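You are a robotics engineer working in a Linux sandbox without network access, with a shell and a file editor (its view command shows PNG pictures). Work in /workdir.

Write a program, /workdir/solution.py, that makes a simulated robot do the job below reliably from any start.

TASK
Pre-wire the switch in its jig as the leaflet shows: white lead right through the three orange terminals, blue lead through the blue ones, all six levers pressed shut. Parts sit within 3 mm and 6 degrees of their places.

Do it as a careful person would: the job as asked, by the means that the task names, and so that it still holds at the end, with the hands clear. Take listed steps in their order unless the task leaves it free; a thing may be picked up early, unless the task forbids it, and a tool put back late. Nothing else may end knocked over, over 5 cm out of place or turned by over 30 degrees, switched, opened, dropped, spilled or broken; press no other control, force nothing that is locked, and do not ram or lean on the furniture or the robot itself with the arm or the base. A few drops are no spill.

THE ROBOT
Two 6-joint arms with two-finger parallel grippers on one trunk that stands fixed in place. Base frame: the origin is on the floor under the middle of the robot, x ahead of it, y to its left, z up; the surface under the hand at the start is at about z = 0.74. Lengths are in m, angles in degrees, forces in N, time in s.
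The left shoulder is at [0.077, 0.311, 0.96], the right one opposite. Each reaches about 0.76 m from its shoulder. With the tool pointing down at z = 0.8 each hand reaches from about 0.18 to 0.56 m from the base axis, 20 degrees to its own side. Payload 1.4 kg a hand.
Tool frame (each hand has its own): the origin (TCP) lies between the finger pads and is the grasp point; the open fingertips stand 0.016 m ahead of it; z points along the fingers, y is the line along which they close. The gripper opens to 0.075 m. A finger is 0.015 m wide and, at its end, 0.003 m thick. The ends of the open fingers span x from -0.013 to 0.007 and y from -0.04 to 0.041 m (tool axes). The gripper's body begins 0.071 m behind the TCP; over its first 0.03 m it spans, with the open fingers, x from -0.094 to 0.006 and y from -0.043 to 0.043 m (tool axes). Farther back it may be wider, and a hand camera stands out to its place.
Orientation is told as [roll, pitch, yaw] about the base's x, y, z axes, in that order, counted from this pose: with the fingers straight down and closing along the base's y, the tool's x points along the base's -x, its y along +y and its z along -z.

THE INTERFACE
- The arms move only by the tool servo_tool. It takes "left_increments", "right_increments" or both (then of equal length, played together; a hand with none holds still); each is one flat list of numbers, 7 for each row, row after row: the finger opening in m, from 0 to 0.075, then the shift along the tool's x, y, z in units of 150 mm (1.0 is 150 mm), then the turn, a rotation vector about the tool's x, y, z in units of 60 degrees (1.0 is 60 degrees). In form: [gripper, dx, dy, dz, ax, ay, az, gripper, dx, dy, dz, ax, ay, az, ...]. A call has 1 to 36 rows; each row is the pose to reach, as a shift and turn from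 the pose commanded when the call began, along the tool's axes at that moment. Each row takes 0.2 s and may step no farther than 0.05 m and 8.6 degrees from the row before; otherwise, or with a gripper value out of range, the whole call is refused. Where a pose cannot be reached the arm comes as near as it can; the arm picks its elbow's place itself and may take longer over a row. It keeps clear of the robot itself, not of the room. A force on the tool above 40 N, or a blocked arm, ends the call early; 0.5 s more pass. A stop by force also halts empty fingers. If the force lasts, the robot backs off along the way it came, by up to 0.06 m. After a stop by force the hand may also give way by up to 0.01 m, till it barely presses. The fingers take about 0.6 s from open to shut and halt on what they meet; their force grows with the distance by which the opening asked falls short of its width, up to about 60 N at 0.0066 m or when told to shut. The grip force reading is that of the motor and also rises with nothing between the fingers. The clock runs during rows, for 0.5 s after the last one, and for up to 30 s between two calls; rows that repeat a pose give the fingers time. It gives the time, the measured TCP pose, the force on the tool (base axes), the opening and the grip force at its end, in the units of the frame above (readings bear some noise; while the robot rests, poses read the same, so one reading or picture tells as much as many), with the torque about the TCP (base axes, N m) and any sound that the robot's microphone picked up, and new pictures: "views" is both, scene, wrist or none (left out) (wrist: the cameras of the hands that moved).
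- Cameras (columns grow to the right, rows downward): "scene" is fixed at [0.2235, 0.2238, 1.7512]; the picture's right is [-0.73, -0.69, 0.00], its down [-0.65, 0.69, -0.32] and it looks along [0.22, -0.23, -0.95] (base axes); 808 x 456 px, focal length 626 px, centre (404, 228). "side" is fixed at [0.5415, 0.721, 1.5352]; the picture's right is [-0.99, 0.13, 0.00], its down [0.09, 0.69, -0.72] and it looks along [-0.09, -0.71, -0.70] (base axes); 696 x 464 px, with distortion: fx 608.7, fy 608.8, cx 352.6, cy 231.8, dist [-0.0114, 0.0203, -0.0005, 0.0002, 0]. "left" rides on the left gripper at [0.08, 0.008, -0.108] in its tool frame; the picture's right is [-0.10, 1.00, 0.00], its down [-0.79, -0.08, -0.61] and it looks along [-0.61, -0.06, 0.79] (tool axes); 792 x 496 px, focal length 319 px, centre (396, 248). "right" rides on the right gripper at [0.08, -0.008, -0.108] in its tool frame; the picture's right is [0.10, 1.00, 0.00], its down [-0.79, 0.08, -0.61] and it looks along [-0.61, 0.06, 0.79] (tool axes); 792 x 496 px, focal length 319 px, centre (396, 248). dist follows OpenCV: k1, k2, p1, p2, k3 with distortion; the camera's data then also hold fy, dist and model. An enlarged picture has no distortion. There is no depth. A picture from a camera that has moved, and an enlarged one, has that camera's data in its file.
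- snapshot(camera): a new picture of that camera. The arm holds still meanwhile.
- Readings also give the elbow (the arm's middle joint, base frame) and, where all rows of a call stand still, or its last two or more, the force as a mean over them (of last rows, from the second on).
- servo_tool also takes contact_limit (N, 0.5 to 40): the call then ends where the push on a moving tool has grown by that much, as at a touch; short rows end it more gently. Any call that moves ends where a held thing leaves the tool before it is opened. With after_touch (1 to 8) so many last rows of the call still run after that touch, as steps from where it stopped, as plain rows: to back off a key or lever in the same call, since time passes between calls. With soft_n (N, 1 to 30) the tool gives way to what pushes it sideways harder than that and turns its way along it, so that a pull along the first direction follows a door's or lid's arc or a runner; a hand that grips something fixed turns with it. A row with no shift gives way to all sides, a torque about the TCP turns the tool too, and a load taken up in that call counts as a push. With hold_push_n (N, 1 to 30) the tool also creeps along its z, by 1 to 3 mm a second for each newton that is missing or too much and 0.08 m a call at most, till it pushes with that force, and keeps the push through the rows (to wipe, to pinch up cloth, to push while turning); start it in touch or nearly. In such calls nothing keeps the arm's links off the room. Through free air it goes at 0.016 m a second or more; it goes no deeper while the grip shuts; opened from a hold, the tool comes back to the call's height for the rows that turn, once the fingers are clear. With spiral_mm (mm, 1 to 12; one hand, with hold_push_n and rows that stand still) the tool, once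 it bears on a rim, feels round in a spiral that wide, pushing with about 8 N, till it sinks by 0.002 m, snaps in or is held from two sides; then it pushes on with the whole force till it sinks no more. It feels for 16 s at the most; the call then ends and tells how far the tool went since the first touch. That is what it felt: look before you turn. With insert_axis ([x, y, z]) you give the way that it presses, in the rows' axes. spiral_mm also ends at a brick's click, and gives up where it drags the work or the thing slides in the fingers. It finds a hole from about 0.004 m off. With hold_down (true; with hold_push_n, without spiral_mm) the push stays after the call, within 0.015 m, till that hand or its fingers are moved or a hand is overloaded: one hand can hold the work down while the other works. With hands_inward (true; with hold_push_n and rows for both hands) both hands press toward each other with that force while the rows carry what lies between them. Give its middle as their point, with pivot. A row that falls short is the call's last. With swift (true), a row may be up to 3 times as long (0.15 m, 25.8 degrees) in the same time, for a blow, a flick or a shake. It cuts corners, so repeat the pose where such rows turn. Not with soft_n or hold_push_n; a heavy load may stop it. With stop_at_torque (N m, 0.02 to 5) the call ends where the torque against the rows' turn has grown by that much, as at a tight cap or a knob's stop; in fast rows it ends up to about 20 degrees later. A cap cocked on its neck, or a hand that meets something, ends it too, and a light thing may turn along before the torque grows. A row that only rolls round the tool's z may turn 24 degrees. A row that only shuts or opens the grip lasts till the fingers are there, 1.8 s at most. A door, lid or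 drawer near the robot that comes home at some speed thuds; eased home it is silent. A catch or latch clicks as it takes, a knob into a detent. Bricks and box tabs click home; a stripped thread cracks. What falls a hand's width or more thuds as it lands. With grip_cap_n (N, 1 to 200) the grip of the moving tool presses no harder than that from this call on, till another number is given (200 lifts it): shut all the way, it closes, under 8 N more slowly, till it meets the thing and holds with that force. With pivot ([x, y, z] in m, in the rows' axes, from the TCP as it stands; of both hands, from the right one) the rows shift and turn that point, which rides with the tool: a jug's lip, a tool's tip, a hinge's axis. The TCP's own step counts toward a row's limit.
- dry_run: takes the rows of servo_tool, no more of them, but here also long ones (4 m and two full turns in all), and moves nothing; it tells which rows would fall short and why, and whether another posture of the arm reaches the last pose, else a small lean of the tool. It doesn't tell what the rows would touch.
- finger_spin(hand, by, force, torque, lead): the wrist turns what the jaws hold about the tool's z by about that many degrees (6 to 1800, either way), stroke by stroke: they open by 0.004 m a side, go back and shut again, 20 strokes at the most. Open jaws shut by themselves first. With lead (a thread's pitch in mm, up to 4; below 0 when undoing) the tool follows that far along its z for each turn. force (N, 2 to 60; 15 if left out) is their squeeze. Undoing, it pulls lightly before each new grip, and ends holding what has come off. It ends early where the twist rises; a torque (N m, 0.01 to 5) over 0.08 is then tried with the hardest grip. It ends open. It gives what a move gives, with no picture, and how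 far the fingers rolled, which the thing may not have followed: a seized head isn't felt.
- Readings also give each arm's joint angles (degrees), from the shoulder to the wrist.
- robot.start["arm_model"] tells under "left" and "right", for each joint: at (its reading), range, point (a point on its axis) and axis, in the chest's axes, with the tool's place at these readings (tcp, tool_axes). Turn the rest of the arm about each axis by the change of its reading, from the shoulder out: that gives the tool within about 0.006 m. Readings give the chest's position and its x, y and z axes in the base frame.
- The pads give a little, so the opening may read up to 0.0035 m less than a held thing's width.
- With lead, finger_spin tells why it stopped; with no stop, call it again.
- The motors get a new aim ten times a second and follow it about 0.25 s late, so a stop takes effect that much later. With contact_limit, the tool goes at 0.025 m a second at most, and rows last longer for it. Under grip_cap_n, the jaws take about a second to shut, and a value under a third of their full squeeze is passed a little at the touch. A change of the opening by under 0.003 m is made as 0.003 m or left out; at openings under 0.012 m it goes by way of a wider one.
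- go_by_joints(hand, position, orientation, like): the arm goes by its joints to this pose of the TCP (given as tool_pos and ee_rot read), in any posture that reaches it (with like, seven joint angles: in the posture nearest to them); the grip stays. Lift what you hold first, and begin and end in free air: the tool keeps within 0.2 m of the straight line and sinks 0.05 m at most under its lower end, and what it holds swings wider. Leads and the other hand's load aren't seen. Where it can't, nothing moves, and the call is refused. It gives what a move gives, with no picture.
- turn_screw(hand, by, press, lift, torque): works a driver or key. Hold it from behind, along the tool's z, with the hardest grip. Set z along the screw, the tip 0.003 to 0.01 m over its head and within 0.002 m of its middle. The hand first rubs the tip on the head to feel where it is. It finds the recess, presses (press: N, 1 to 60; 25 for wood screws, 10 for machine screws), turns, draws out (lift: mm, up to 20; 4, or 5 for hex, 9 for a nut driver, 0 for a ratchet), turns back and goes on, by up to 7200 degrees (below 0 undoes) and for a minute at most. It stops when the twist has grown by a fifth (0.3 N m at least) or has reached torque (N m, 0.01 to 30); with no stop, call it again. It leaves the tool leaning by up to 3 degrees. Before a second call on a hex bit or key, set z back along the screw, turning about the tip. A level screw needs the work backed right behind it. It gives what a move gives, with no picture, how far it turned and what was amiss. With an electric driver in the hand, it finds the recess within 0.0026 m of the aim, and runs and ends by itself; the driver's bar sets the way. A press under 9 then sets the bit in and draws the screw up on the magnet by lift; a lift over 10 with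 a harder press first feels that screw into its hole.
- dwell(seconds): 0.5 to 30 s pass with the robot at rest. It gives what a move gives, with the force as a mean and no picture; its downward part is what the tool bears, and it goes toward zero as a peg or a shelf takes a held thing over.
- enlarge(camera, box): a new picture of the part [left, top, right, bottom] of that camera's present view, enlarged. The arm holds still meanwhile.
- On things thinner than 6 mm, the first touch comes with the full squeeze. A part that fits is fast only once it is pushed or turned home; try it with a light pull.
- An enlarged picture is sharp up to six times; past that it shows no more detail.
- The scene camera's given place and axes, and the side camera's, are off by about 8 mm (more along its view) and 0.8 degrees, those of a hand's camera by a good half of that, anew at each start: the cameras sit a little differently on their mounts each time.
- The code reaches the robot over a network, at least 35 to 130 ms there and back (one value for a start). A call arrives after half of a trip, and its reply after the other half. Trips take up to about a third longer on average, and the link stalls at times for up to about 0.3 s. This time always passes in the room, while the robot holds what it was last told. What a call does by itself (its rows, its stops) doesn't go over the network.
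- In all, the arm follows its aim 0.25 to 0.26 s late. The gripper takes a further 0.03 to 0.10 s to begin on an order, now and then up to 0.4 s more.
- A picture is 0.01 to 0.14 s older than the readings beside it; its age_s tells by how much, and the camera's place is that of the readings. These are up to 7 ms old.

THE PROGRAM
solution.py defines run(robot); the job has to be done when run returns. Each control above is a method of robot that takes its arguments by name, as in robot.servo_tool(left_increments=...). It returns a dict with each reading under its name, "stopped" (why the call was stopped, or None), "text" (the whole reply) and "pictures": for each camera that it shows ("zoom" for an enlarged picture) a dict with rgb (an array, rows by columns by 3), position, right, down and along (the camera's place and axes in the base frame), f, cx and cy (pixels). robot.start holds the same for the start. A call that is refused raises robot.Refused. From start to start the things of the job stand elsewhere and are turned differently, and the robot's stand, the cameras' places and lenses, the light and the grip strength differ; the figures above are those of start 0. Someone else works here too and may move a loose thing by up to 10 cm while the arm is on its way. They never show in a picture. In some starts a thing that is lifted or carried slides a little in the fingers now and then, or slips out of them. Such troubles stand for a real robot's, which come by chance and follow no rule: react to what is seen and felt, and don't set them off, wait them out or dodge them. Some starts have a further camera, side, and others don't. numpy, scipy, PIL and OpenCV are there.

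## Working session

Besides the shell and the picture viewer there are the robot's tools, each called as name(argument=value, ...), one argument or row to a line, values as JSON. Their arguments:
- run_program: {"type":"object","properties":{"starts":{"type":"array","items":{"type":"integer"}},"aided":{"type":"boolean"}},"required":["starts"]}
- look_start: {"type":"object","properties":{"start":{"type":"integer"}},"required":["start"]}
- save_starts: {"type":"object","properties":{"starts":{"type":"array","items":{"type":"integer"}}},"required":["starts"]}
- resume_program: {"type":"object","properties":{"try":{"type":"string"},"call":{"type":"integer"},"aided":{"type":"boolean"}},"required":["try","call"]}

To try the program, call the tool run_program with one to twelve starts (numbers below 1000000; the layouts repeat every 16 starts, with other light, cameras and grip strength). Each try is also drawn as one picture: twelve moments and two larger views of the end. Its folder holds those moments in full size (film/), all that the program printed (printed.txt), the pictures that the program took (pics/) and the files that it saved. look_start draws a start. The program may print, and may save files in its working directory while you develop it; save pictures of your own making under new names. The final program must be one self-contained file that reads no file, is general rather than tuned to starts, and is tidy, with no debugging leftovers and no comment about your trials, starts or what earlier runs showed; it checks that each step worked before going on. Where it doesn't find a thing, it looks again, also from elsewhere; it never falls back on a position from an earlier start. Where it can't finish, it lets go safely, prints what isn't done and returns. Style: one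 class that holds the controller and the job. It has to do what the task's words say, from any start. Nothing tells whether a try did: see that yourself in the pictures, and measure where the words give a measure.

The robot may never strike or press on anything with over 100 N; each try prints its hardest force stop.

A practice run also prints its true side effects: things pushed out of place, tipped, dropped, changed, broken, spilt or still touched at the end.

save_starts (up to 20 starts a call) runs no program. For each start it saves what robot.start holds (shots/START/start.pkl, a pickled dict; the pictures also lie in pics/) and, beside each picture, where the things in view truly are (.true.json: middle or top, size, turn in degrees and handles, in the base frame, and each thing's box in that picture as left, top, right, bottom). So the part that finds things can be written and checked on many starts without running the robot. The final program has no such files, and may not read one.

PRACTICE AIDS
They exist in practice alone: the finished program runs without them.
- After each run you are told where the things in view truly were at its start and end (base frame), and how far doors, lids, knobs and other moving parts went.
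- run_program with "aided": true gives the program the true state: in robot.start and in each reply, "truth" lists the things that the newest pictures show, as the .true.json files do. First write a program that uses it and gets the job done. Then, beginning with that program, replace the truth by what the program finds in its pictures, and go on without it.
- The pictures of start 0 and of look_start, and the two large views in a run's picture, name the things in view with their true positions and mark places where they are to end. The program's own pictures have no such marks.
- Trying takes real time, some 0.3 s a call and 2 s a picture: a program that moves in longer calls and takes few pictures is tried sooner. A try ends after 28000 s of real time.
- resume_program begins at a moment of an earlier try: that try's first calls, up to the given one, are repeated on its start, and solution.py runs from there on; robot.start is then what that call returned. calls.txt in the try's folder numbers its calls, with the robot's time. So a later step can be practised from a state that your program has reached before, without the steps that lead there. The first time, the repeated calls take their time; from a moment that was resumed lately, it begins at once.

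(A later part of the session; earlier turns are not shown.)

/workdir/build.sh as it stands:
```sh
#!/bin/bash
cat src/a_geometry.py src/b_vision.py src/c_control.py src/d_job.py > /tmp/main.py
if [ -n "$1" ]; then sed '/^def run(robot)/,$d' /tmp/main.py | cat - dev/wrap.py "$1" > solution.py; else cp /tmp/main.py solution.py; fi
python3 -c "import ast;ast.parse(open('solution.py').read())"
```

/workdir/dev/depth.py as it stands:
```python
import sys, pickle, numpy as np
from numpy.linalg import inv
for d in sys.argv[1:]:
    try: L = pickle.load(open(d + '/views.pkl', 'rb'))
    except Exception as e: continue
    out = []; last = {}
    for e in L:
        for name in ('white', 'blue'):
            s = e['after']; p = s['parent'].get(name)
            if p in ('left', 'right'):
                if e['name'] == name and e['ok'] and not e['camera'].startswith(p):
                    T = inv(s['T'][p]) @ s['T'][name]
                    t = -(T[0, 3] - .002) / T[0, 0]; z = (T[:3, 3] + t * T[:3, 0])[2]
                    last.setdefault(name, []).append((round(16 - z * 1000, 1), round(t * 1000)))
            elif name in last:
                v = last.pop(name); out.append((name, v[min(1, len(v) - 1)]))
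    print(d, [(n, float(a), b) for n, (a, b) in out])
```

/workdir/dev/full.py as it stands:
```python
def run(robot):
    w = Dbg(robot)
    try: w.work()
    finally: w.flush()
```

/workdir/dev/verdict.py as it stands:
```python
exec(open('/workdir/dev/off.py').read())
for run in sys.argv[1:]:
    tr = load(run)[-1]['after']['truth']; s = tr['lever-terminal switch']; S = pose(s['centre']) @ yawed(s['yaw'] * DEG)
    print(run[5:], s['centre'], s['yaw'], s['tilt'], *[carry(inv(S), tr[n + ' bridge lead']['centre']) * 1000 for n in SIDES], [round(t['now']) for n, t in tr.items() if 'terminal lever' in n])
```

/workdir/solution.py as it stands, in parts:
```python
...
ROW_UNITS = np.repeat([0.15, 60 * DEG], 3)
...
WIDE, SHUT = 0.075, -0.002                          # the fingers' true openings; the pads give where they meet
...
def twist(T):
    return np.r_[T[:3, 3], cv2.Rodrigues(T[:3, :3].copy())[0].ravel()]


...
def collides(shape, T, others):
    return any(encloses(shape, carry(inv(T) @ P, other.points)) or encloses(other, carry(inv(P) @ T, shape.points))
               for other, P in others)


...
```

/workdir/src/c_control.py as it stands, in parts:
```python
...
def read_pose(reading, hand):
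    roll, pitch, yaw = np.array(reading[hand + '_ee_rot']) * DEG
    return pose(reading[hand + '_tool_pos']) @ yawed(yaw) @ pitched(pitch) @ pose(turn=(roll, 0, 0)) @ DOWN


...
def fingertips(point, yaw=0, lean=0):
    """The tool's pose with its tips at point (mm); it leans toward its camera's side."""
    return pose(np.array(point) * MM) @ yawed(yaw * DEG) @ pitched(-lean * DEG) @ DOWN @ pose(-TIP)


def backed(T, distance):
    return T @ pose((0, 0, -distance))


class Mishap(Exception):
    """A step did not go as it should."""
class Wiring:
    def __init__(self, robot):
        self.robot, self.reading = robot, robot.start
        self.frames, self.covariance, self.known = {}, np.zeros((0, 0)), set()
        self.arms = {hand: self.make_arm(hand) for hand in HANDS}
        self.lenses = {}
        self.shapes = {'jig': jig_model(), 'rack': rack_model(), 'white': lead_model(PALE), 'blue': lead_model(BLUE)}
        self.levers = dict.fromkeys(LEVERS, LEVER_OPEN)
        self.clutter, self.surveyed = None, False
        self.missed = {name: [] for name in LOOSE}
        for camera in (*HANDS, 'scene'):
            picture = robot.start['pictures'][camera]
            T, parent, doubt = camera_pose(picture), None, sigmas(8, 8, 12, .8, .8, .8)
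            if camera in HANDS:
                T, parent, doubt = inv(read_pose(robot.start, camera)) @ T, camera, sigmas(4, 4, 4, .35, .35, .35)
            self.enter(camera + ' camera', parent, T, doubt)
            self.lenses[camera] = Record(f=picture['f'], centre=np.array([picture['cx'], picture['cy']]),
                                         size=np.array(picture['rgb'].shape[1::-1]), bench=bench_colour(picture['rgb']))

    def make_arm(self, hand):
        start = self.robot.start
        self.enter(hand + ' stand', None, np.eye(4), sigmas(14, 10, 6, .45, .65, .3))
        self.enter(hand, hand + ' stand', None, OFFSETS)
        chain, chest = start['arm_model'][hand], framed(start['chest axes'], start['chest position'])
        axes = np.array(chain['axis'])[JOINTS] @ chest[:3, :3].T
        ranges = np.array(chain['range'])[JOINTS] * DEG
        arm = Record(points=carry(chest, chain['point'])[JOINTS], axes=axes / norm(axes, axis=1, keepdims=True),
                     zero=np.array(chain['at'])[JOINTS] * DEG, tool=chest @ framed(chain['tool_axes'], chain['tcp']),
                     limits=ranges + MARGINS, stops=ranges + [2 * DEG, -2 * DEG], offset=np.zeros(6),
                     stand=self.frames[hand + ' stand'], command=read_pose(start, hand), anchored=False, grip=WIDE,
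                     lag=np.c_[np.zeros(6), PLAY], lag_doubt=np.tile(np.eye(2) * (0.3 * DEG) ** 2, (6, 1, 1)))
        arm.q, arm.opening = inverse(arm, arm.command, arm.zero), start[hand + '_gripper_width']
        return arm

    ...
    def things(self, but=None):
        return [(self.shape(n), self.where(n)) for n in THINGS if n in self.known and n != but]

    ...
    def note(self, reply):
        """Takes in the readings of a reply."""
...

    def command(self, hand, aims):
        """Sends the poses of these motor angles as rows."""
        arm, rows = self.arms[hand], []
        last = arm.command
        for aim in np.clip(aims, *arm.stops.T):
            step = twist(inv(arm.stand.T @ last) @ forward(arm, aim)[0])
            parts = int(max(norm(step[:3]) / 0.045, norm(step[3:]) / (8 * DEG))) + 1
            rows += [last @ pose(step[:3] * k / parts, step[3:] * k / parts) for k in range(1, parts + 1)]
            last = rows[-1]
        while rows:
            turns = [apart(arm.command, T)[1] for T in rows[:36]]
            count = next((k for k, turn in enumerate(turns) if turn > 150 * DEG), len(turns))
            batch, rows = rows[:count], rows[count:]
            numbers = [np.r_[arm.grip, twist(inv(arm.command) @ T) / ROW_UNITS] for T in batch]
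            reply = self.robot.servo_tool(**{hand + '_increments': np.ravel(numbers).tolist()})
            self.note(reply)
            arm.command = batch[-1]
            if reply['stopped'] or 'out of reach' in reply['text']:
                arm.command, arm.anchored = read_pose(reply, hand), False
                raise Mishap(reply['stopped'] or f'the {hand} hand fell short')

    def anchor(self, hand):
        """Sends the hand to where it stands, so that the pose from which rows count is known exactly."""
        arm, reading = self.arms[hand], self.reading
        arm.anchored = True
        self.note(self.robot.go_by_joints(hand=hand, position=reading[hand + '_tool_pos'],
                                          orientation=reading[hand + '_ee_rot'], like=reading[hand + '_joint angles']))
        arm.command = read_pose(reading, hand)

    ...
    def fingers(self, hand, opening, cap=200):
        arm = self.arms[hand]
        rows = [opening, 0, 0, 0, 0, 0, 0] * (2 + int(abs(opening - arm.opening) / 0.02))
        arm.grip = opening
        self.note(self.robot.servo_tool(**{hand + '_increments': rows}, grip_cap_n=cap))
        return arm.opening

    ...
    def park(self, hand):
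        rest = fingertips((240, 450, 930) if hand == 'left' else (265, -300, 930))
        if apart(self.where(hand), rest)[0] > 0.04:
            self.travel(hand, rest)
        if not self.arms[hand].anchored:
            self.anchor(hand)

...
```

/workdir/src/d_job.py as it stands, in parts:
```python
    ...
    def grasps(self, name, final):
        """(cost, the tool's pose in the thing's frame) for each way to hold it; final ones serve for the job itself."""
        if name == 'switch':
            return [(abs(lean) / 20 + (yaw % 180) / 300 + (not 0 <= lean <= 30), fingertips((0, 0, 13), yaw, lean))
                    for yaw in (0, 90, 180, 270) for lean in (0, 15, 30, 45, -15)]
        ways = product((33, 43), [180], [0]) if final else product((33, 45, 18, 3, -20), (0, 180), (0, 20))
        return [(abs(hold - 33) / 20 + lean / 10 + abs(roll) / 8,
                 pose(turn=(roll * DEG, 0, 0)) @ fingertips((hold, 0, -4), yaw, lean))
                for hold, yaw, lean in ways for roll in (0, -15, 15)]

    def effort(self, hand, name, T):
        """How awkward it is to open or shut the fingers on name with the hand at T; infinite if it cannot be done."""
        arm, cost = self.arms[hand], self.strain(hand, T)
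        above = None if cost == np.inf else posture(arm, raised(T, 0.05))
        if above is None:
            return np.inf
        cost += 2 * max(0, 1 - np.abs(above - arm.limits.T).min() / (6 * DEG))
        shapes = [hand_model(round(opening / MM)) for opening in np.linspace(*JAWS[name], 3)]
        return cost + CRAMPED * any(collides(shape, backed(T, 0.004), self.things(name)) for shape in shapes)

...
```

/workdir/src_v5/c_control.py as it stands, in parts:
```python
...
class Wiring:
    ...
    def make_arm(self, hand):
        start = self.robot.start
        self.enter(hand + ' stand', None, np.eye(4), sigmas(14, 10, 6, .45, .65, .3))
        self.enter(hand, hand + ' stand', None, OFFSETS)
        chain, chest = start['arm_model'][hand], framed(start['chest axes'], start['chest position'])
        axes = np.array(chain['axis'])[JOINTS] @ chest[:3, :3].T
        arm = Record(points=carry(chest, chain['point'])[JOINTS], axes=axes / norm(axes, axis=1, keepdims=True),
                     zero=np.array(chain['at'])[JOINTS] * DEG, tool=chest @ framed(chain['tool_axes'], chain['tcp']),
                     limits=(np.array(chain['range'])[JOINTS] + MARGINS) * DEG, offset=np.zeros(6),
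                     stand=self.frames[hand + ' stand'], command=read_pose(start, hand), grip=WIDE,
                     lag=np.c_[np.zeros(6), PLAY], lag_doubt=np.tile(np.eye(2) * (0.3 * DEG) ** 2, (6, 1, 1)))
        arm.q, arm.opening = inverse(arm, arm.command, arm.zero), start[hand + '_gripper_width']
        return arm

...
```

View /tmp/m1.png

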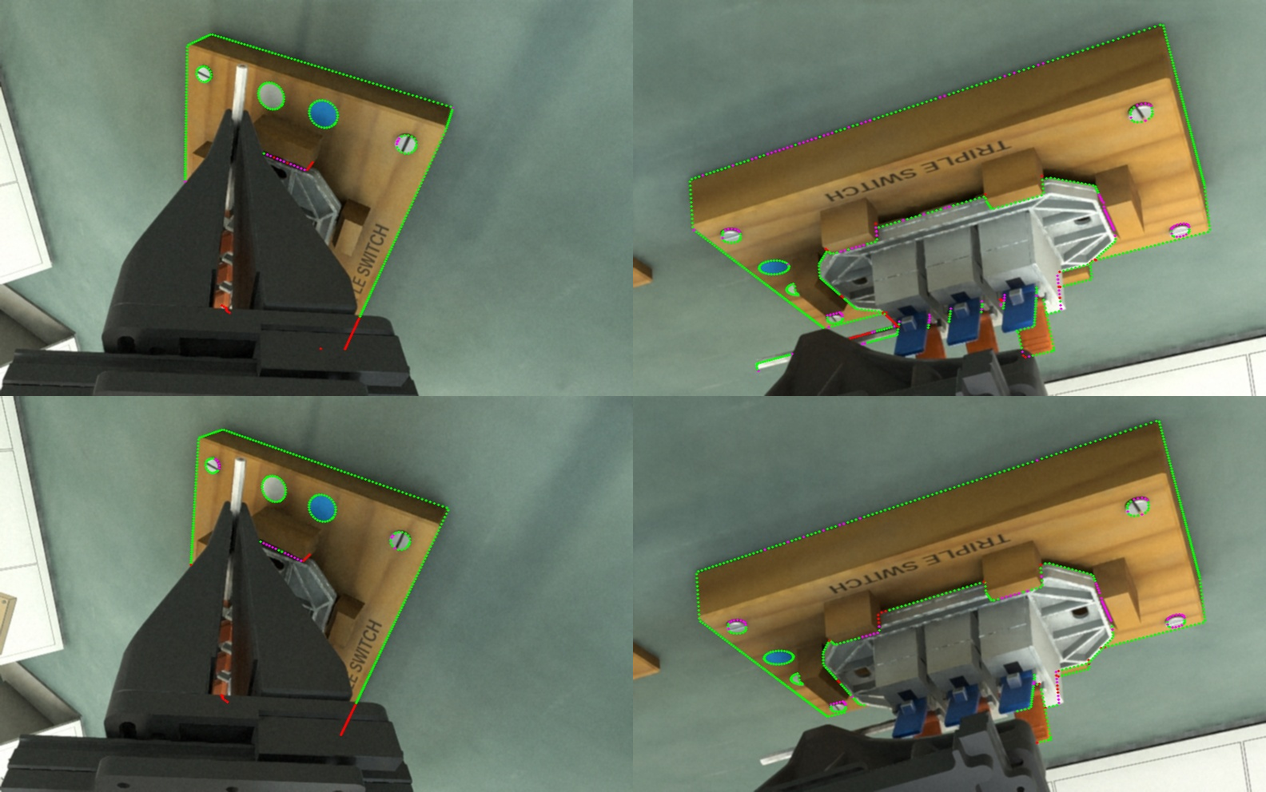

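```bash
cd /workdir && python3 - <<'EOF'
def sub(path, old, new, n=1):
    s = open(path).read(); assert s.count(old) == n, (path, old, s.count(old)); open(path, 'w').write(s.replace(old, new))
sub('src/c_control.py', '''    def command(self, hand, aims):
        """Sends the poses of these motor angles as rows."""
''', '''    def send(self, hand, poses, **options):
        """Plays the poses as the rows of one call. If it falls short, returns why; rows then count from where it is."""
        arm = self.arms[hand]
        rows = np.round([np.r_[arm.grip, twist(inv(arm.command) @ T) / ROW_UNITS] for T in poses], 9)
        reply = self.robot.servo_tool(**{hand + '_increments': rows.ravel().tolist()}, **options)
        self.note(reply)
        trouble = reply['stopped'] or (f'the {hand} hand fell short' if 'out of reach' in reply['text'] else None)
        arm.command = read_pose(reply, hand) if trouble else poses[-1]
        if trouble:
            self.anchored.clear()
        return trouble

    def command(self, hand, aims):
        """Sends the poses of these motor angles as rows."""
''')
sub('src/c_control.py', '''            batch, rows = rows[:count], rows[count:]
            numbers = [np.r_[arm.grip, twist(inv(arm.command) @ T) / ROW_UNITS] for T in batch]
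            reply = self.robot.servo_tool(**{hand + '_increments': np.ravel(numbers).tolist()})
            self.note(reply)
            arm.command = batch[-1]
            if reply['stopped'] or 'out of reach' in reply['text']:
                arm.command, arm.anchored = read_pose(reply, hand), False
                raise Mishap(reply['stopped'] or f'the {hand} hand fell short')
''', '''            trouble, rows = self.send(hand, rows[:count]), rows[count:]
            if trouble:
                raise Mishap(trouble)
''')
sub('src/c_control.py', '''        arm.anchored = True
''', '''        self.anchored.add(hand)
''')
sub('src/c_control.py', '''        if not self.arms[hand].anchored:''', '''        if hand not in self.anchored:''')
sub('src/c_control.py', '''command=read_pose(start, hand), anchored=False, grip=WIDE,''', '''command=read_pose(start, hand), grip=WIDE,''')
sub('src/c_control.py', '''        self.lenses = {}
''', '''        self.anchored, self.lenses = set(), {}
''')
sub('src/c_control.py', '''        rows = [opening, 0, 0, 0, 0, 0, 0] * (2 + int(abs(opening - arm.opening) / 0.02))
        arm.grip = opening
        self.note(self.robot.servo_tool(**{hand + '_increments': rows}, grip_cap_n=cap))
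''', '''        arm.grip = opening
        self.send(hand, [arm.command] * (2 + int(abs(opening - arm.opening) / 0.02)), grip_cap_n=cap)
''')
sub('src/d_job.py', "fingertips((hold, 0, -4), yaw, lean)", "fingertips((hold, 0, -5), yaw, lean)")
sub('src/d_job.py', "collides(shape, backed(T, 0.004), self.things(name))", "collides(shape, backed(T, 0.005), self.things(name))")
EOF
grep -n "anchored" src/*.py dev/*.py | head -20; ./build.sh && awk 'length > 120' solution.py; python3 -c "import solution"; cat dev/fake.py | head -40
```

```text
src/c_control.py:36:        self.anchored, self.lenses = set(), {}
src/c_control.py:261:            self.anchored.clear()
src/c_control.py:283:        self.anchored.add(hand)
src/c_control.py:385:        if hand not in self.anchored:
import pickle, sys
exec(''.join(open('/workdir/src/' + f).read() for f in ('a_geometry.py', 'b_vision.py', 'c_control.py', 'd_job.py')))
np.set_printoptions(precision=2, suppress=True, linewidth=200)
def fake(start, snap=None):
    w = Wiring(Record(start=pickle.load(open('/workdir/shots/%d/start.pkl' % start, 'rb'))))
    if snap:
        for n, T in snap['T'].items():
            if n in THINGS: w.enter(n, None, T, np.zeros(6))
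            if 'stand' in n: w.frames[n].T = T
        w.known = set(snap['known']) | {'switch'}
    return w
```

```bash
cd /workdir && cp -r src src_v9 && ./build.sh dev/full.py && python3 -c "import solution"; cat dev/sum.sh
```

```text
#!/bin/bash
for r in "$@"; do echo "== $r $(tail -1 $r/calls.txt)"; grep -a "MISHAP\|SLIDE\|FIND\|FAIL\|WRONG\|FEED False\|detour\|STAGED\|out of reach" $r/dbg.txt | sed 's/ inn .*//' | cut -c1-${W:-130} | head -${N:-14}; done
```

run_program(
  starts=[344,333,346,347,348,350,351,352],
  aided=true,
)

```text
start 344: the program ran to its end; ended at 359 s after 221 calls; force stops 0; side effects: none; picture: runs/058_start344/film.png
truly, at the start (base frame, m): lever-terminal switch middle [0.496, 0.293, 0.754], turned 73.0 degrees; white bridge lead middle [0.502, -0.09, 0.765], turned -90.0 degrees; blue bridge lead middle [0.458, -0.09, 0.765], turned -90.0 degrees; grey bell push module middle [0.47, 0.49, 0.757], turned -90.0 degrees; white socket module middle [0.47, 0.435, 0.757], turned -90.0 degrees; cream switch module middle [0.47, 0.38, 0.757], turned -90.0 degrees; first orange terminal lever middle [0.493, 0.315, 0.776], turned to 60.0 degrees (shut 0.0, open 60.0); second orange terminal lever middle [0.487, 0.296, 0.776], turned to 60.0 degrees (shut 0.0, open 60.0); red pigtail middle [0.561, 0.484, 0.788], turned -90.0 degrees; brown pigtail middle [0.561, 0.453, 0.788], turned -90.0 degrees; third orange terminal lever middle [0.481, 0.277, 0.776], turned to 60.0 degrees (shut 0.0, open 60.0); first blue terminal lever middle [0.511, 0.309, 0.776], turned to 60.0 degrees (shut 0.0, open 60.0); white pigtail middle [0.562, 0.418, 0.788], turned -90.0 degrees; second blue terminal lever middle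 [0.505, 0.291, 0.776], turned to 60.0 degrees (shut 0.0, open 60.0); third blue terminal lever middle [0.499, 0.272, 0.776], turned to 60.0 degrees (shut 0.0, open 60.0); blue pigtail middle [0.597, 0.484, 0.788], turned -90.0 degrees
truly, at the end (base frame, m): lever-terminal switch middle [0.526, 0.101, 0.772], turned -90.0 degrees; white bridge lead middle [0.536, 0.07, 0.781], turned -91.0 degrees; blue bridge lead middle [0.515, 0.07, 0.781], turned -89.0 degrees; white socket module middle [0.47, 0.435, 0.757], turned -90.0 degrees; grey bell push module middle [0.47, 0.49, 0.757], turned -90.0 degrees; cream switch module middle [0.47, 0.38, 0.757], turned -90.0 degrees; brown pigtail middle [0.561, 0.453, 0.788], turned -90.0 degrees; red pigtail middle [0.561, 0.484, 0.788], turned -90.0 degrees; white pigtail middle [0.562, 0.418, 0.788], turned -90.0 degrees; black pigtail middle [0.598, 0.418, 0.788], turned -90.0 degrees; yellow pigtail middle [0.598, 0.386, 0.788], turned -90.0 degrees; third blue terminal lever middle [0.512, 0.12, 0.787], turned to 0.0 degrees (shut 0.0, open 60.0)
truly, parts that move: first orange terminal lever turns from 0 (shut) to 60 (open) degrees: 60 at the start, 0 to 60 on the way, -0 at the end; second orange terminal lever turns from 0 (shut) to 60 (open) degrees: 60 at the start, 0 to 60 on the way, -0 at the end; third orange terminal lever turns from 0 (shut) to 60 (open) degrees: 60 at the start, 0 to 60 on the way, 0 at the end; first blue terminal lever turns from 0 (shut) to 60 (open) degrees: 60 at the start, 0 to 60 on the way, 0 at the end; second blue terminal lever turns from 0 (shut) to 60 (open) degrees: 60 at the start, 0 to 60 on the way, 0 at the end; third blue terminal lever turns from 0 (shut) to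 60 (open) degrees: 60 at the start, 0 to 60 on the way, 0 at the end

start 333: the program ran to its end; ended at 402 s after 246 calls; force stops 0; side effects: none; picture: runs/058_start333/film.png
truly, at the start (base frame, m): lever-terminal switch middle [0.453, 0.077, 0.754], turned -141.0 degrees; white bridge lead middle [0.502, -0.24, 0.765], turned -90.0 degrees; blue bridge lead middle [0.458, -0.24, 0.765], turned -90.0 degrees; grey bell push module middle [0.47, 0.34, 0.757], turned -90.0 degrees; white socket module middle [0.47, 0.285, 0.757], turned -90.0 degrees; cream switch module middle [0.47, 0.23, 0.757], turned -90.0 degrees; red pigtail middle [0.561, 0.334, 0.788], turned -90.0 degrees; brown pigtail middle [0.562, 0.302, 0.788], turned -90.0 degrees; white pigtail middle [0.562, 0.268, 0.788], turned -90.0 degrees; blue pigtail middle [0.597, 0.333, 0.788], turned -90.0 degrees; green pigtail middle [0.597, 0.3, 0.788], turned -90.0 degrees; white face plate middle [0.49, 0.655, 0.757], turned -90.0 degrees; black pigtail middle [0.598, 0.268, 0.788], turned -90.0 degrees; yellow pigtail middle [0.598, 0.236, 0.788], turned -90.0 degrees; third blue terminal lever middle [0.462, 0.097, 0.776], turned to 60.0 degrees (shut 0.0, open 60.0); second blue terminal lever middle [0.447, 0.084, 0.776], turned to 60.0 degrees (shut 0.0, open 60.0)
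truly, at the end (base frame, m): lever-terminal switch middle [0.526, -0.051, 0.772], turned -90.0 degrees; white bridge lead middle [0.536, -0.081, 0.781], turned -90.0 degrees; blue bridge lead middle [0.514, -0.081, 0.781], turned -91.0 degrees; grey bell push module middle [0.47, 0.34, 0.757], turned -90.0 degrees; white socket module middle [0.47, 0.285, 0.757], turned -90.0 degrees; cream switch module middle [0.47, 0.23, 0.757], turned -90.0 degrees; first blue terminal lever middle [0.512, -0.07, 0.787], turned to 0.0 degrees (shut 0.0, open 60.0); red pigtail middle [0.561, 0.334, 0.788], turned -90.0 degrees; white face plate middle [0.49, 0.655, 0.757], turned -90.0 degrees; second blue terminal lever middle [0.512, -0.051, 0.787], turned to 0.0 degrees (shut 0.0, open 60.0); brown pigtail middle [0.562, 0.302, 0.788], turned -90.0 degrees; first orange terminal lever middle [0.539, -0.07, 0.787], turned to -0.0 degrees (shut 0.0, open 60.0); third blue terminal lever middle [0.512, -0.031, 0.787], turned to 0.0 degrees (shut 0.0, open 60.0); white pigtail middle [0.562, 0.268, 0.788], turned -90.0 degrees; second orange terminal lever middle [0.539, -0.05, 0.787], turned to -0.0 degrees (shut 0.0, open 60.0); blue pigtail middle [0.597, 0.333, 0.788], turned -90.0 degrees
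truly, parts that move: third blue terminal lever turns from 0 (shut) to 60 (open) degrees: 60 at the start, 0 to 60 on the way, 0 at the end; second blue terminal lever turns from 0 (shut) to 60 (open) degrees: 60 at the start, 0 to 60 on the way, 0 at the end; first orange terminal lever turns from 0 (shut) to 60 (open) degrees: 60 at the start, 0 to 60 on the way, -0 at the end; first blue terminal lever turns from 0 (shut) to 60 (open) degrees: 60 at the start, 0 to 60 on the way, 0 at the end; second orange terminal lever turns from 0 (shut) to 60 (open) degrees: 60 at the start, 0 to 60 on the way, -0 at the end; third orange terminal lever turns from 0 (shut) to 60 (open) degrees: 60 at the start, 0 to 60 on the way, 0 at the end

start 346: the program ran to its end; ended at 402 s after 257 calls; force stops 0; side effects: none; picture: runs/058_start346/film.png
truly, at the start (base frame, m): lever-terminal switch middle [0.56, 0.191, 0.754], turned -117.0 degrees; white bridge lead middle [0.452, -0.19, 0.765], turned -90.0 degrees; blue bridge lead middle [0.408, -0.19, 0.765], turned -90.0 degrees; grey bell push module middle [0.42, 0.39, 0.757], turned -90.0 degrees; white socket module middle [0.42, 0.335, 0.757], turned -90.0 degrees; red pigtail middle [0.511, 0.384, 0.788], turned -90.0 degrees; cream switch module middle [0.42, 0.28, 0.757], turned -90.0 degrees; brown pigtail middle [0.512, 0.352, 0.788], turned -90.0 degrees; white pigtail middle [0.512, 0.318, 0.788], turned -90.0 degrees; blue pigtail middle [0.547, 0.383, 0.788], turned -90.0 degrees; green pigtail middle [0.547, 0.35, 0.788], turned -90.0 degrees; black pigtail middle [0.548, 0.318, 0.788], turned -90.0 degrees; yellow pigtail middle [0.548, 0.286, 0.788], turned -90.0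 degrees; white face plate middle [0.44, 0.705, 0.757], turned -90.0 degrees; third blue terminal lever middle [0.56, 0.213, 0.776], turned to 60.0 degrees (shut 0.0, open 60.0); second blue terminal lever middle [0.551, 0.195, 0.776], turned to 60.0 degrees (shut 0.0, open 60.0)
truly, at the end (base frame, m): lever-terminal switch middle [0.475, 0.0, 0.772], turned -90.0 degrees; white bridge lead middle [0.485, -0.031, 0.781], turned -92.0 degrees; blue bridge lead middle [0.464, -0.031, 0.781], turned -91.0 degrees; grey bell push module middle [0.42, 0.39, 0.757], turned -90.0 degrees; white socket module middle [0.42, 0.335, 0.757], turned -90.0 degrees; cream switch module middle [0.42, 0.28, 0.757], turned -90.0 degrees; red pigtail middle [0.511, 0.384, 0.788], turned -90.0 degrees; brown pigtail middle [0.512, 0.352, 0.788], turned -90.0 degrees; white pigtail middle [0.512, 0.318, 0.788], turned -90.0 degrees; blue pigtail middle [0.547, 0.383, 0.788], turned -90.0 degrees; green pigtail middle [0.547, 0.35, 0.788], turned -90.0 degrees; black pigtail middle [0.548, 0.318, 0.788], turned -90.0 degrees; white face plate middle [0.44, 0.705, 0.757], turned -90.0 degrees; first blue terminal lever middle [0.461, -0.02, 0.787], turned to 0.0 degrees (shut 0.0, open 60.0); yellow pigtail middle [0.548, 0.286, 0.788], turned -90.0 degrees; first orange terminal lever middle [0.489, -0.02, 0.787], turned to -0.0 degrees (shut 0.0, open 60.0)
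truly, parts that move: third blue terminal lever turns from 0 (shut) to 60 (open) degrees: 60 at the start, 0 to 60 on the way, 0 at the end; second blue terminal lever turns from 0 (shut) to 60 (open) degrees: 60 at the start, 0 to 60 on the way, 0 at the end; first blue terminal lever turns from 0 (shut) to 60 (open) degrees: 60 at the start, 0 to 60 on the way, 0 at the end; first orange terminal lever turns from 0 (shut) to 60 (open) degrees: 60 at the start, 0 to 60 on the way, -0 at the end; second orange terminal lever turns from 0 (shut) to 60 (open) degrees: 60 at the start, 0 to 60 on the way, -0 at the end; third orange terminal lever turns from 0 (shut) to 60 (open) degrees: 60 at the start, 0 to 60 on the way, 0 at the end

start 347: the program ran to its end; ended at 376 s after 235 calls; force stops 0; side effects: none; picture: runs/058_start347/film.png
truly, at the start (base frame, m): lever-terminal switch middle [0.395, 0.198, 0.754], turned 13.0 degrees; white bridge lead middle [0.452, -0.19, 0.765], turned -90.0 degrees; blue bridge lead middle [0.408, -0.19, 0.765], turned -90.0 degrees; third blue terminal lever middle [0.378, 0.184, 0.776], turned to 60.0 degrees (shut 0.0, open 60.0); third orange terminal lever middle [0.374, 0.203, 0.776], turned to 60.0 degrees (shut 0.0, open 60.0); second blue terminal lever middle [0.397, 0.188, 0.776], turned to 60.0 degrees (shut 0.0, open 60.0); second orange terminal lever middle [0.393, 0.207, 0.776], turned to 60.0 degrees (shut 0.0, open 60.0); first blue terminal lever middle [0.416, 0.193, 0.776], turned to 60.0 degrees (shut 0.0, open 60.0); first orange terminal lever middle [0.412, 0.211, 0.776], turned to 60.0 degrees (shut 0.0, open 60.0); cream switch module middle [0.42, 0.28, 0.757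], turned -90.0 degrees; white socket module middle [0.42, 0.335, 0.757], turned -90.0 degrees; white pigtail middle [0.512, 0.318, 0.788], turned -90.0 degrees; yellow pigtail middle [0.548, 0.286, 0.788], turned -90.0 degrees; brown pigtail middle [0.512, 0.352, 0.788], turned -90.0 degrees; black pigtail middle [0.548, 0.318, 0.788], turned -90.0 degrees; grey bell push module middle [0.42, 0.39, 0.757], turned -90.0 degrees
truly, at the end (base frame, m): lever-terminal switch middle [0.475, 0.0, 0.772], turned -91.0 degrees; white bridge lead middle [0.486, -0.03, 0.781], turned -91.0 degrees; blue bridge lead middle [0.464, -0.03, 0.781], turned -91.0 degrees; grey bell push module middle [0.42, 0.39, 0.757], turned -90.0 degrees; white socket module middle [0.42, 0.335, 0.757], turned -90.0 degrees; cream switch module middle [0.42, 0.28, 0.757], turned -90.0 degrees; red pigtail middle [0.511, 0.384, 0.788], turned -90.0 degrees; brown pigtail middle [0.512, 0.352, 0.788], turned -90.0 degrees; white pigtail middle [0.512, 0.318, 0.788], turned -90.0 degrees; blue pigtail middle [0.547, 0.383, 0.788], turned -90.0 degrees; green pigtail middle [0.547, 0.35, 0.788], turned -90.0 degrees; black pigtail middle [0.548, 0.318, 0.788], turned -90.0 degrees; first blue terminal lever middle [0.461, -0.019, 0.787], turned to 0.0 degrees (shut 0.0, open 60.0); yellow pigtail middle [0.548, 0.286, 0.788], turned -90.0 degrees; first orange terminal lever middle [0.489, -0.019, 0.787], turned to -0.0 degrees (shut 0.0, open 60.0); second blue terminal lever middle [0.461, 0.0, 0.787], turned to 0.0 degrees (shut 0.0, open 60.0)
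truly, parts that move: third blue terminal lever turns from 0 (shut) to 60 (open) degrees: 60 at the start, 0 to 60 on the way, 0 at the end; third orange terminal lever turns from 0 (shut) to 60 (open) degrees: 60 at the start, 0 to 60 on the way, 0 at the end; second blue terminal lever turns from 0 (shut) to 60 (open) degrees: 60 at the start, 0 to 60 on the way, 0 at the end; second orange terminal lever turns from 0 (shut) to 60 (open) degrees: 60 at the start, 0 to 60 on the way, -0 at the end; first blue terminal lever turns from 0 (shut) to 60 (open) degrees: 60 at the start, 0 to 60 on the way, 0 at the end; first orange terminal lever turns from 0 (shut) to 60 (open) degrees: 60 at the start, 0 to 60 on the way, -0 at the end

start 348: the program ran to its end; ended at 444 s after 270 calls; force stops 0; side effects: none; picture: runs/058_start348/film.png
truly, at the start (base frame, m): lever-terminal switch middle [0.46, 0.137, 0.754], turned 90.0 degrees; white bridge lead middle [0.452, -0.24, 0.765], turned -90.0 degrees; blue bridge lead middle [0.408, -0.24, 0.765], turned -90.0 degrees; third orange terminal lever middle [0.45, 0.117, 0.776], turned to 60.0 degrees (shut 0.0, open 60.0); second orange terminal lever middle [0.45, 0.137, 0.776], turned to 60.0 degrees (shut 0.0, open 60.0); third blue terminal lever middle [0.469, 0.117, 0.776], turned to 60.0 degrees (shut 0.0, open 60.0); first orange terminal lever middle [0.45, 0.156, 0.776], turned to 60.0 degrees (shut 0.0, open 60.0); second blue terminal lever middle [0.469, 0.137, 0.776], turned to 60.0 degrees (shut 0.0, open 60.0); first blue terminal lever middle [0.469, 0.156, 0.776], turned to 60.0 degrees (shut 0.0, open 60.0); cream switch module middle [0.42, 0.23, 0.757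], turned -90.0 degrees; white socket module middle [0.42, 0.285, 0.757], turned -90.0 degrees; white pigtail middle [0.512, 0.268, 0.788], turned -90.0 degrees; yellow pigtail middle [0.548, 0.236, 0.788], turned -90.0 degrees; grey bell push module middle [0.42, 0.34, 0.757], turned -90.0 degrees; brown pigtail middle [0.512, 0.302, 0.788], turned -90.0 degrees; black pigtail middle [0.548, 0.268, 0.788], turned -90.0 degrees
truly, at the end (base frame, m): lever-terminal switch middle [0.475, -0.05, 0.772], turned -89.0 degrees; white bridge lead middle [0.486, -0.081, 0.781], turned -89.0 degrees; blue bridge lead middle [0.464, -0.081, 0.781], turned -90.0 degrees; grey bell push module middle [0.42, 0.34, 0.757], turned -90.0 degrees; white socket module middle [0.42, 0.285, 0.757], turned -90.0 degrees; red pigtail middle [0.511, 0.334, 0.788], turned -90.0 degrees; cream switch module middle [0.42, 0.23, 0.757], turned -90.0 degrees; brown pigtail middle [0.512, 0.302, 0.788], turned -90.0 degrees; first blue terminal lever middle [0.461, -0.07, 0.787], turned to 0.1 degrees (shut 0.0, open 60.0); white pigtail middle [0.512, 0.268, 0.788], turned -90.0 degrees; blue pigtail middle [0.547, 0.333, 0.788], turned -90.0 degrees; second blue terminal lever middle [0.461, -0.051, 0.787], turned to 0.0 degrees (shut 0.0, open 60.0); first orange terminal lever middle [0.489, -0.07, 0.787], turned to -0.0 degrees (shut 0.0, open 60.0); green pigtail middle [0.547, 0.3, 0.788], turned -90.0 degrees; third blue terminal lever middle [0.461, -0.031, 0.787], turned to 0.0 degrees (shut 0.0, open 60.0); second orange terminal lever middle [0.489, -0.05, 0.787], turned to -0.0 degrees (shut 0.0, open 60.0)
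truly, parts that move: third orange terminal lever turns from 0 (shut) to 60 (open) degrees: 60 at the start, 0 to 60 on the way, -0 at the end; second orange terminal lever turns from 0 (shut) to 60 (open) degrees: 60 at the start, 0 to 60 on the way, -0 at the end; third blue terminal lever turns from 0 (shut) to 60 (open) degrees: 60 at the start, 0 to 60 on the way, 0 at the end; first orange terminal lever turns from 0 (shut) to 60 (open) degrees: 60 at the start, 0 to 60 on the way, -0 at the end; second blue terminal lever turns from 0 (shut) to 60 (open) degrees: 60 at the start, 0 to 60 on the way, 0 at the end; first blue terminal lever turns from 0 (shut) to 60 (open) degrees: 60 at the start, 0.1 to 60 on the way, 0.1 at the end

start 350: the program ran to its end; ended at 451 s after 274 calls; force stops 0; side effects: none; picture: runs/058_start350/film.png
truly, at the start (base frame, m): lever-terminal switch middle [0.451, 0.183, 0.754], turned 111.0 degrees; white bridge lead middle [0.452, -0.19, 0.765], turned -90.0 degrees; blue bridge lead middle [0.408, -0.19, 0.765], turned -90.0 degrees; grey bell push module middle [0.42, 0.39, 0.757], turned -90.0 degrees; white socket module middle [0.42, 0.335, 0.757], turned -90.0 degrees; red pigtail middle [0.511, 0.384, 0.788], turned -90.0 degrees; cream switch module middle [0.42, 0.28, 0.757], turned -90.0 degrees; brown pigtail middle [0.512, 0.352, 0.788], turned -90.0 degrees; white pigtail middle [0.512, 0.318, 0.788], turned -90.0 degrees; blue pigtail middle [0.547, 0.383, 0.788], turned -90.0 degrees; green pigtail middle [0.547, 0.35, 0.788], turned -90.0 degrees; black pigtail middle [0.548, 0.318, 0.788], turned -90.0 degrees; first orange terminal lever middle [0.435, 0.197, 0.776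], turned to 60.0 degrees (shut 0.0, open 60.0); first blue terminal lever middle [0.453, 0.204, 0.776], turned to 60.0 degrees (shut 0.0, open 60.0); yellow pigtail middle [0.548, 0.286, 0.788], turned -90.0 degrees; second orange terminal lever middle [0.442, 0.179, 0.776], turned to 60.0 degrees (shut 0.0, open 60.0)
truly, at the end (base frame, m): lever-terminal switch middle [0.476, 0.001, 0.772], turned -90.0 degrees; white bridge lead middle [0.486, -0.03, 0.781], turned -91.0 degrees; blue bridge lead middle [0.464, -0.03, 0.781], turned -91.0 degrees; grey bell push module middle [0.42, 0.39, 0.757], turned -90.0 degrees; white socket module middle [0.42, 0.335, 0.757], turned -90.0 degrees; cream switch module middle [0.42, 0.28, 0.757], turned -90.0 degrees; red pigtail middle [0.511, 0.384, 0.788], turned -90.0 degrees; brown pigtail middle [0.512, 0.352, 0.788], turned -90.0 degrees; white pigtail middle [0.512, 0.318, 0.788], turned -90.0 degrees; blue pigtail middle [0.547, 0.383, 0.788], turned -90.0 degrees; green pigtail middle [0.547, 0.35, 0.788], turned -90.0 degrees; black pigtail middle [0.548, 0.318, 0.788], turned -90.0 degrees; white face plate middle [0.44, 0.705, 0.757], turned -90.0 degrees; first blue terminal lever middle [0.462, -0.019, 0.787], turned to 0.0 degrees (shut 0.0, open 60.0); yellow pigtail middle [0.548, 0.286, 0.788], turned -90.0 degrees; first orange terminal lever middle [0.489, -0.019, 0.787], turned to -0.0 degrees (shut 0.0, open 60.0)
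truly, parts that move: first orange terminal lever turns from 0 (shut) to 60 (open) degrees: 60 at the start, 0 to 60 on the way, -0 at the end; first blue terminal lever turns from 0 (shut) to 60 (open) degrees: 60 at the start, 0 to 60 on the way, 0 at the end; second orange terminal lever turns from 0 (shut) to 60 (open) degrees: 60 at the start, 0 to 60 on the way, -0 at the end; third orange terminal lever turns from 0 (shut) to 60 (open) degrees: 60 at the start, 0 to 60 on the way, 0 at the end; third blue terminal lever turns from 0 (shut) to 60 (open) degrees: 60 at the start, 0 to 60 on the way, 0 at the end; second blue terminal lever turns from 0 (shut) to 60 (open) degrees: 60 at the start, 0 to 60 on the way, 0 at the end

start 351: the program ran to its end; ended at 397 s after 254 calls; force stops 0; side effects: none; picture: runs/058_start351/film.png
truly, at the start (base frame, m): lever-terminal switch middle [0.505, 0.173, 0.754], turned -124.0 degrees; white bridge lead middle [0.502, -0.19, 0.765], turned -90.0 degrees; blue bridge lead middle [0.458, -0.19, 0.765], turned -90.0 degrees; grey bell push module middle [0.47, 0.39, 0.757], turned -90.0 degrees; white socket module middle [0.47, 0.335, 0.757], turned -90.0 degrees; cream switch module middle [0.47, 0.28, 0.757], turned -90.0 degrees; red pigtail middle [0.561, 0.384, 0.788], turned -90.0 degrees; brown pigtail middle [0.562, 0.352, 0.788], turned -90.0 degrees; white pigtail middle [0.562, 0.318, 0.788], turned -90.0 degrees; blue pigtail middle [0.597, 0.383, 0.788], turned -90.0 degrees; green pigtail middle [0.597, 0.35, 0.788], turned -90.0 degrees; third blue terminal lever middle [0.509, 0.195, 0.776], turned to 60.0 degrees (shut 0.0, open 60.0); black pigtail middle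 [0.598, 0.318, 0.788], turned -90.0 degrees; second blue terminal lever middle [0.498, 0.179, 0.776], turned to 60.0 degrees (shut 0.0, open 60.0); first blue terminal lever middle [0.487, 0.163, 0.776], turned to 60.0 degrees (shut 0.0, open 60.0); yellow pigtail middle [0.598, 0.286, 0.788], turned -90.0 degrees
truly, at the end (base frame, m): lever-terminal switch middle [0.525, 0.001, 0.772], turned -90.0 degrees; white bridge lead middle [0.535, -0.03, 0.781], turned -90.0 degrees; blue bridge lead middle [0.513, -0.03, 0.781], turned -91.0 degrees; grey bell push module middle [0.47, 0.39, 0.757], turned -90.0 degrees; white socket module middle [0.47, 0.335, 0.757], turned -90.0 degrees; cream switch module middle [0.47, 0.28, 0.757], turned -90.0 degrees; red pigtail middle [0.561, 0.384, 0.788], turned -90.0 degrees; brown pigtail middle [0.562, 0.352, 0.788], turned -90.0 degrees; white pigtail middle [0.562, 0.318, 0.788], turned -90.0 degrees; blue pigtail middle [0.597, 0.383, 0.788], turned -90.0 degrees; green pigtail middle [0.597, 0.35, 0.788], turned -90.0 degrees; white face plate middle [0.49, 0.705, 0.757], turned -90.0 degrees; first blue terminal lever middle [0.511, -0.019, 0.787], turned to 0.0 degrees (shut 0.0, open 60.0); black pigtail middle [0.598, 0.318, 0.788], turned -90.0 degrees; yellow pigtail middle [0.598, 0.286, 0.788], turned -90.0 degrees; second blue terminal lever middle [0.511, 0.001, 0.787], turned to 0.0 degrees (shut 0.0, open 60.0)
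truly, parts that move: third blue terminal lever turns from 0 (shut) to 60 (open) degrees: 60 at the start, 0 to 60 on the way, 0.2 at the end; second blue terminal lever turns from 0 (shut) to 60 (open) degrees: 60 at the start, 0 to 60 on the way, 0 at the end; first blue terminal lever turns from 0 (shut) to 60 (open) degrees: 60 at the start, 0 to 60 on the way, 0 at the end; first orange terminal lever turns from 0 (shut) to 60 (open) degrees: 60 at the start, 0 to 60 on the way, -0 at the end; second orange terminal lever turns from 0 (shut) to 60 (open) degrees: 60 at the start, 0 to 60 on the way, -0 at the end; third orange terminal lever turns from 0 (shut) to 60 (open) degrees: 60 at the start, 0 to 60 on the way, 0 at the end

start 352: the program ran to its end; ended at 440 s after 263 calls; force stops 0; side effects: none; picture: runs/058_start352/film.png
truly, at the start (base frame, m): lever-terminal switch middle [0.519, 0.211, 0.754], turned 152.0 degrees; white bridge lead middle [0.452, -0.14, 0.765], turned -90.0 degrees; blue bridge lead middle [0.408, -0.14, 0.765], turned -90.0 degrees; grey bell push module middle [0.42, 0.44, 0.757], turned -90.0 degrees; white socket module middle [0.42, 0.385, 0.757], turned -90.0 degrees; cream switch module middle [0.42, 0.33, 0.757], turned -90.0 degrees; red pigtail middle [0.511, 0.434, 0.788], turned -90.0 degrees; brown pigtail middle [0.512, 0.402, 0.788], turned -90.0 degrees; white pigtail middle [0.512, 0.368, 0.788], turned -90.0 degrees; blue pigtail middle [0.547, 0.433, 0.788], turned -90.0 degrees; green pigtail middle [0.547, 0.4, 0.788], turned -90.0 degrees; black pigtail middle [0.548, 0.368, 0.788], turned -90.0 degrees; yellow pigtail middle [0.548, 0.336, 0.788], turned -90.0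 degrees; first blue terminal lever middle [0.506, 0.229, 0.776], turned to 60.0 degrees (shut 0.0, open 60.0); first orange terminal lever middle [0.498, 0.212, 0.776], turned to 60.0 degrees (shut 0.0, open 60.0); white face plate middle [0.44, 0.755, 0.757], turned -90.0 degrees
truly, at the end (base frame, m): lever-terminal switch middle [0.475, 0.051, 0.772], turned -90.0 degrees; white bridge lead middle [0.485, 0.02, 0.781], turned -91.0 degrees; blue bridge lead middle [0.463, 0.02, 0.781], turned -91.0 degrees; grey bell push module middle [0.42, 0.44, 0.757], turned -90.0 degrees; white socket module middle [0.42, 0.385, 0.757], turned -90.0 degrees; cream switch module middle [0.42, 0.33, 0.757], turned -90.0 degrees; red pigtail middle [0.511, 0.434, 0.788], turned -90.0 degrees; brown pigtail middle [0.512, 0.402, 0.788], turned -90.0 degrees; white pigtail middle [0.512, 0.368, 0.788], turned -90.0 degrees; blue pigtail middle [0.547, 0.433, 0.788], turned -90.0 degrees; green pigtail middle [0.547, 0.4, 0.788], turned -90.0 degrees; black pigtail middle [0.548, 0.368, 0.788], turned -90.0 degrees; yellow pigtail middle [0.548, 0.336, 0.788], turned -90.0 degrees; first blue terminal lever middle [0.461, 0.031, 0.787], turned to 0.0 degrees (shut 0.0, open 60.0); white face plate middle [0.44, 0.755, 0.757], turned -90.0 degrees; first orange terminal lever middle [0.488, 0.031, 0.787], turned to -0.0 degrees (shut 0.0, open 60.0)
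truly, parts that move: first blue terminal lever turns from 0 (shut) to 60 (open) degrees: 60 at the start, 0 to 60 on the way, 0 at the end; first orange terminal lever turns from 0 (shut) to 60 (open) degrees: 60 at the start, 0 to 60 on the way, -0 at the end; second orange terminal lever turns from 0 (shut) to 60 (open) degrees: 60 at the start, 0 to 60 on the way, -0 at the end; third orange terminal lever turns from 0 (shut) to 60 (open) degrees: 60 at the start, 0 to 60 on the way, 0 at the end; second blue terminal lever turns from 0 (shut) to 60 (open) degrees: 60 at the start, 0 to 60 on the way, 0 at the end; third blue terminal lever turns from 0 (shut) to 60 (open) degrees: 60 at the start, 0 to 60 on the way, 0.1 at the end
Mishap: stopped in row 6 (left hand): the held thing left the tool; the commanded pose is now the measured one
```

```bash
cd /workdir && python3 dev/verdict.py runs/058_*; python3 dev/depth.py runs/058_*; N=8 W=110 dev/sum.sh runs/058_* | grep -v "jig FAIL\|rack FAIL"
```

```text
058_start333 [0.526, -0.051, 0.772] -90.0 0 [30. 10.  9.] [ 30. -12.   9.] [0, 0, 0, 0, 0, 0]
058_start344 [0.526, 0.101, 0.772] -90.0 0 [31. 10.  9.] [ 31. -11.   9.] [0, 0, 0, 0, 0, 0]
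058_start346 [0.475, 0.0, 0.772] -90.0 0 [31. 10.  9.] [ 31. -11.   9.] [0, 0, 0, 0, 0, 0]
058_start347 [0.475, 0.0, 0.772] -91.0 0 [29.8  11.52  9.  ] [ 30.19 -10.47   9.  ] [0, 0, 0, 0, 0, 0]
058_start348 [0.475, -0.05, 0.772] -89.0 0 [31.19 10.46  9.  ] [ 30.8  -11.54   9.  ] [0, 0, 0, 0, 0, 0]
058_start350 [0.476, 0.001, 0.772] -90.0 0 [31. 10.  9.] [ 31. -12.   9.] [0, 0, 0, 0, 0, 0]
058_start351 [0.525, 0.001, 0.772] -90.0 0 [31. 10.  9.] [ 31. -12.   9.] [0, 0, 0, 0, 0, 0]
058_start352 [0.475, 0.051, 0.772] -90.0 0 [31. 10.  9.] [ 31. -12.   9.] [0, 0, 0, 0, 0, 0]
runs/058_start333 [('white', 6.2, 33), ('blue', 4.8, 33)]
runs/058_start344 [('white', 3.2, 34), ('blue', 4.8, 34)]
runs/058_start346 [('white', 3.6, 33), ('blue', 5.6, 33)]
runs/058_start347 [('white', 4.3, 32), ('blue', 5.3, 34)]
runs/058_start348 [('white', 3.8, 34), ('blue', 5.6, 33)]
runs/058_start350 [('white', 2.3, 33), ('blue', 3.2, 34)]
runs/058_start351 [('white', 5.8, 33), ('blue', 4.0, 33)]
runs/058_start352 [('white', 4.7, 34), ('blue', 4.9, 34)]
== runs/058_start333 246 401.6 s snapshot
== runs/058_start344 221 358.9 s snapshot
== runs/058_start346 257 402.4 s snapshot
 116.4 FEED False (0, 0.3) from [-1.69  0.04  0.07] to [-8.64  0.34 -2.59]
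== runs/058_start347 235 375.9 s snapshot
== runs/058_start348 270 444.1 s snapshot
  37.1 ROUTE switch left detour 5.8 took 2.9
== runs/058_start350 274 450.7 s snapshot
  33.6 ROUTE switch left detour 5.8 took 3.6
== runs/058_start351 254 396.8 s snapshot
 117.1 FEED False (0, 0.3) from [-3.47  0.47  0.09] to [-7.84 -0.42 -4.63]
== runs/058_start352 263 440.2 s snapshot
  32.6 ROUTE switch left detour 6.0 took 3.0
  56.6 MISHAP stopped in row 6 (left hand): the held thing left the tool; the commanded pose is now the measur
  65.7 FIND switch [0.48 0.13 0.78]
```

```bash
cd /workdir && ./build.sh && cp solution.py /tmp/final_v9.py && awk 'length > 120' solution.py; python3 -c "import solution"; grep -nE "open\(|pickle|truth|imwrite|Dbg" solution.py; wc -l solution.py; tail -4 solution.py
```

```text
1439 solution.py


def run(robot):
    Wiring(robot).work()
```

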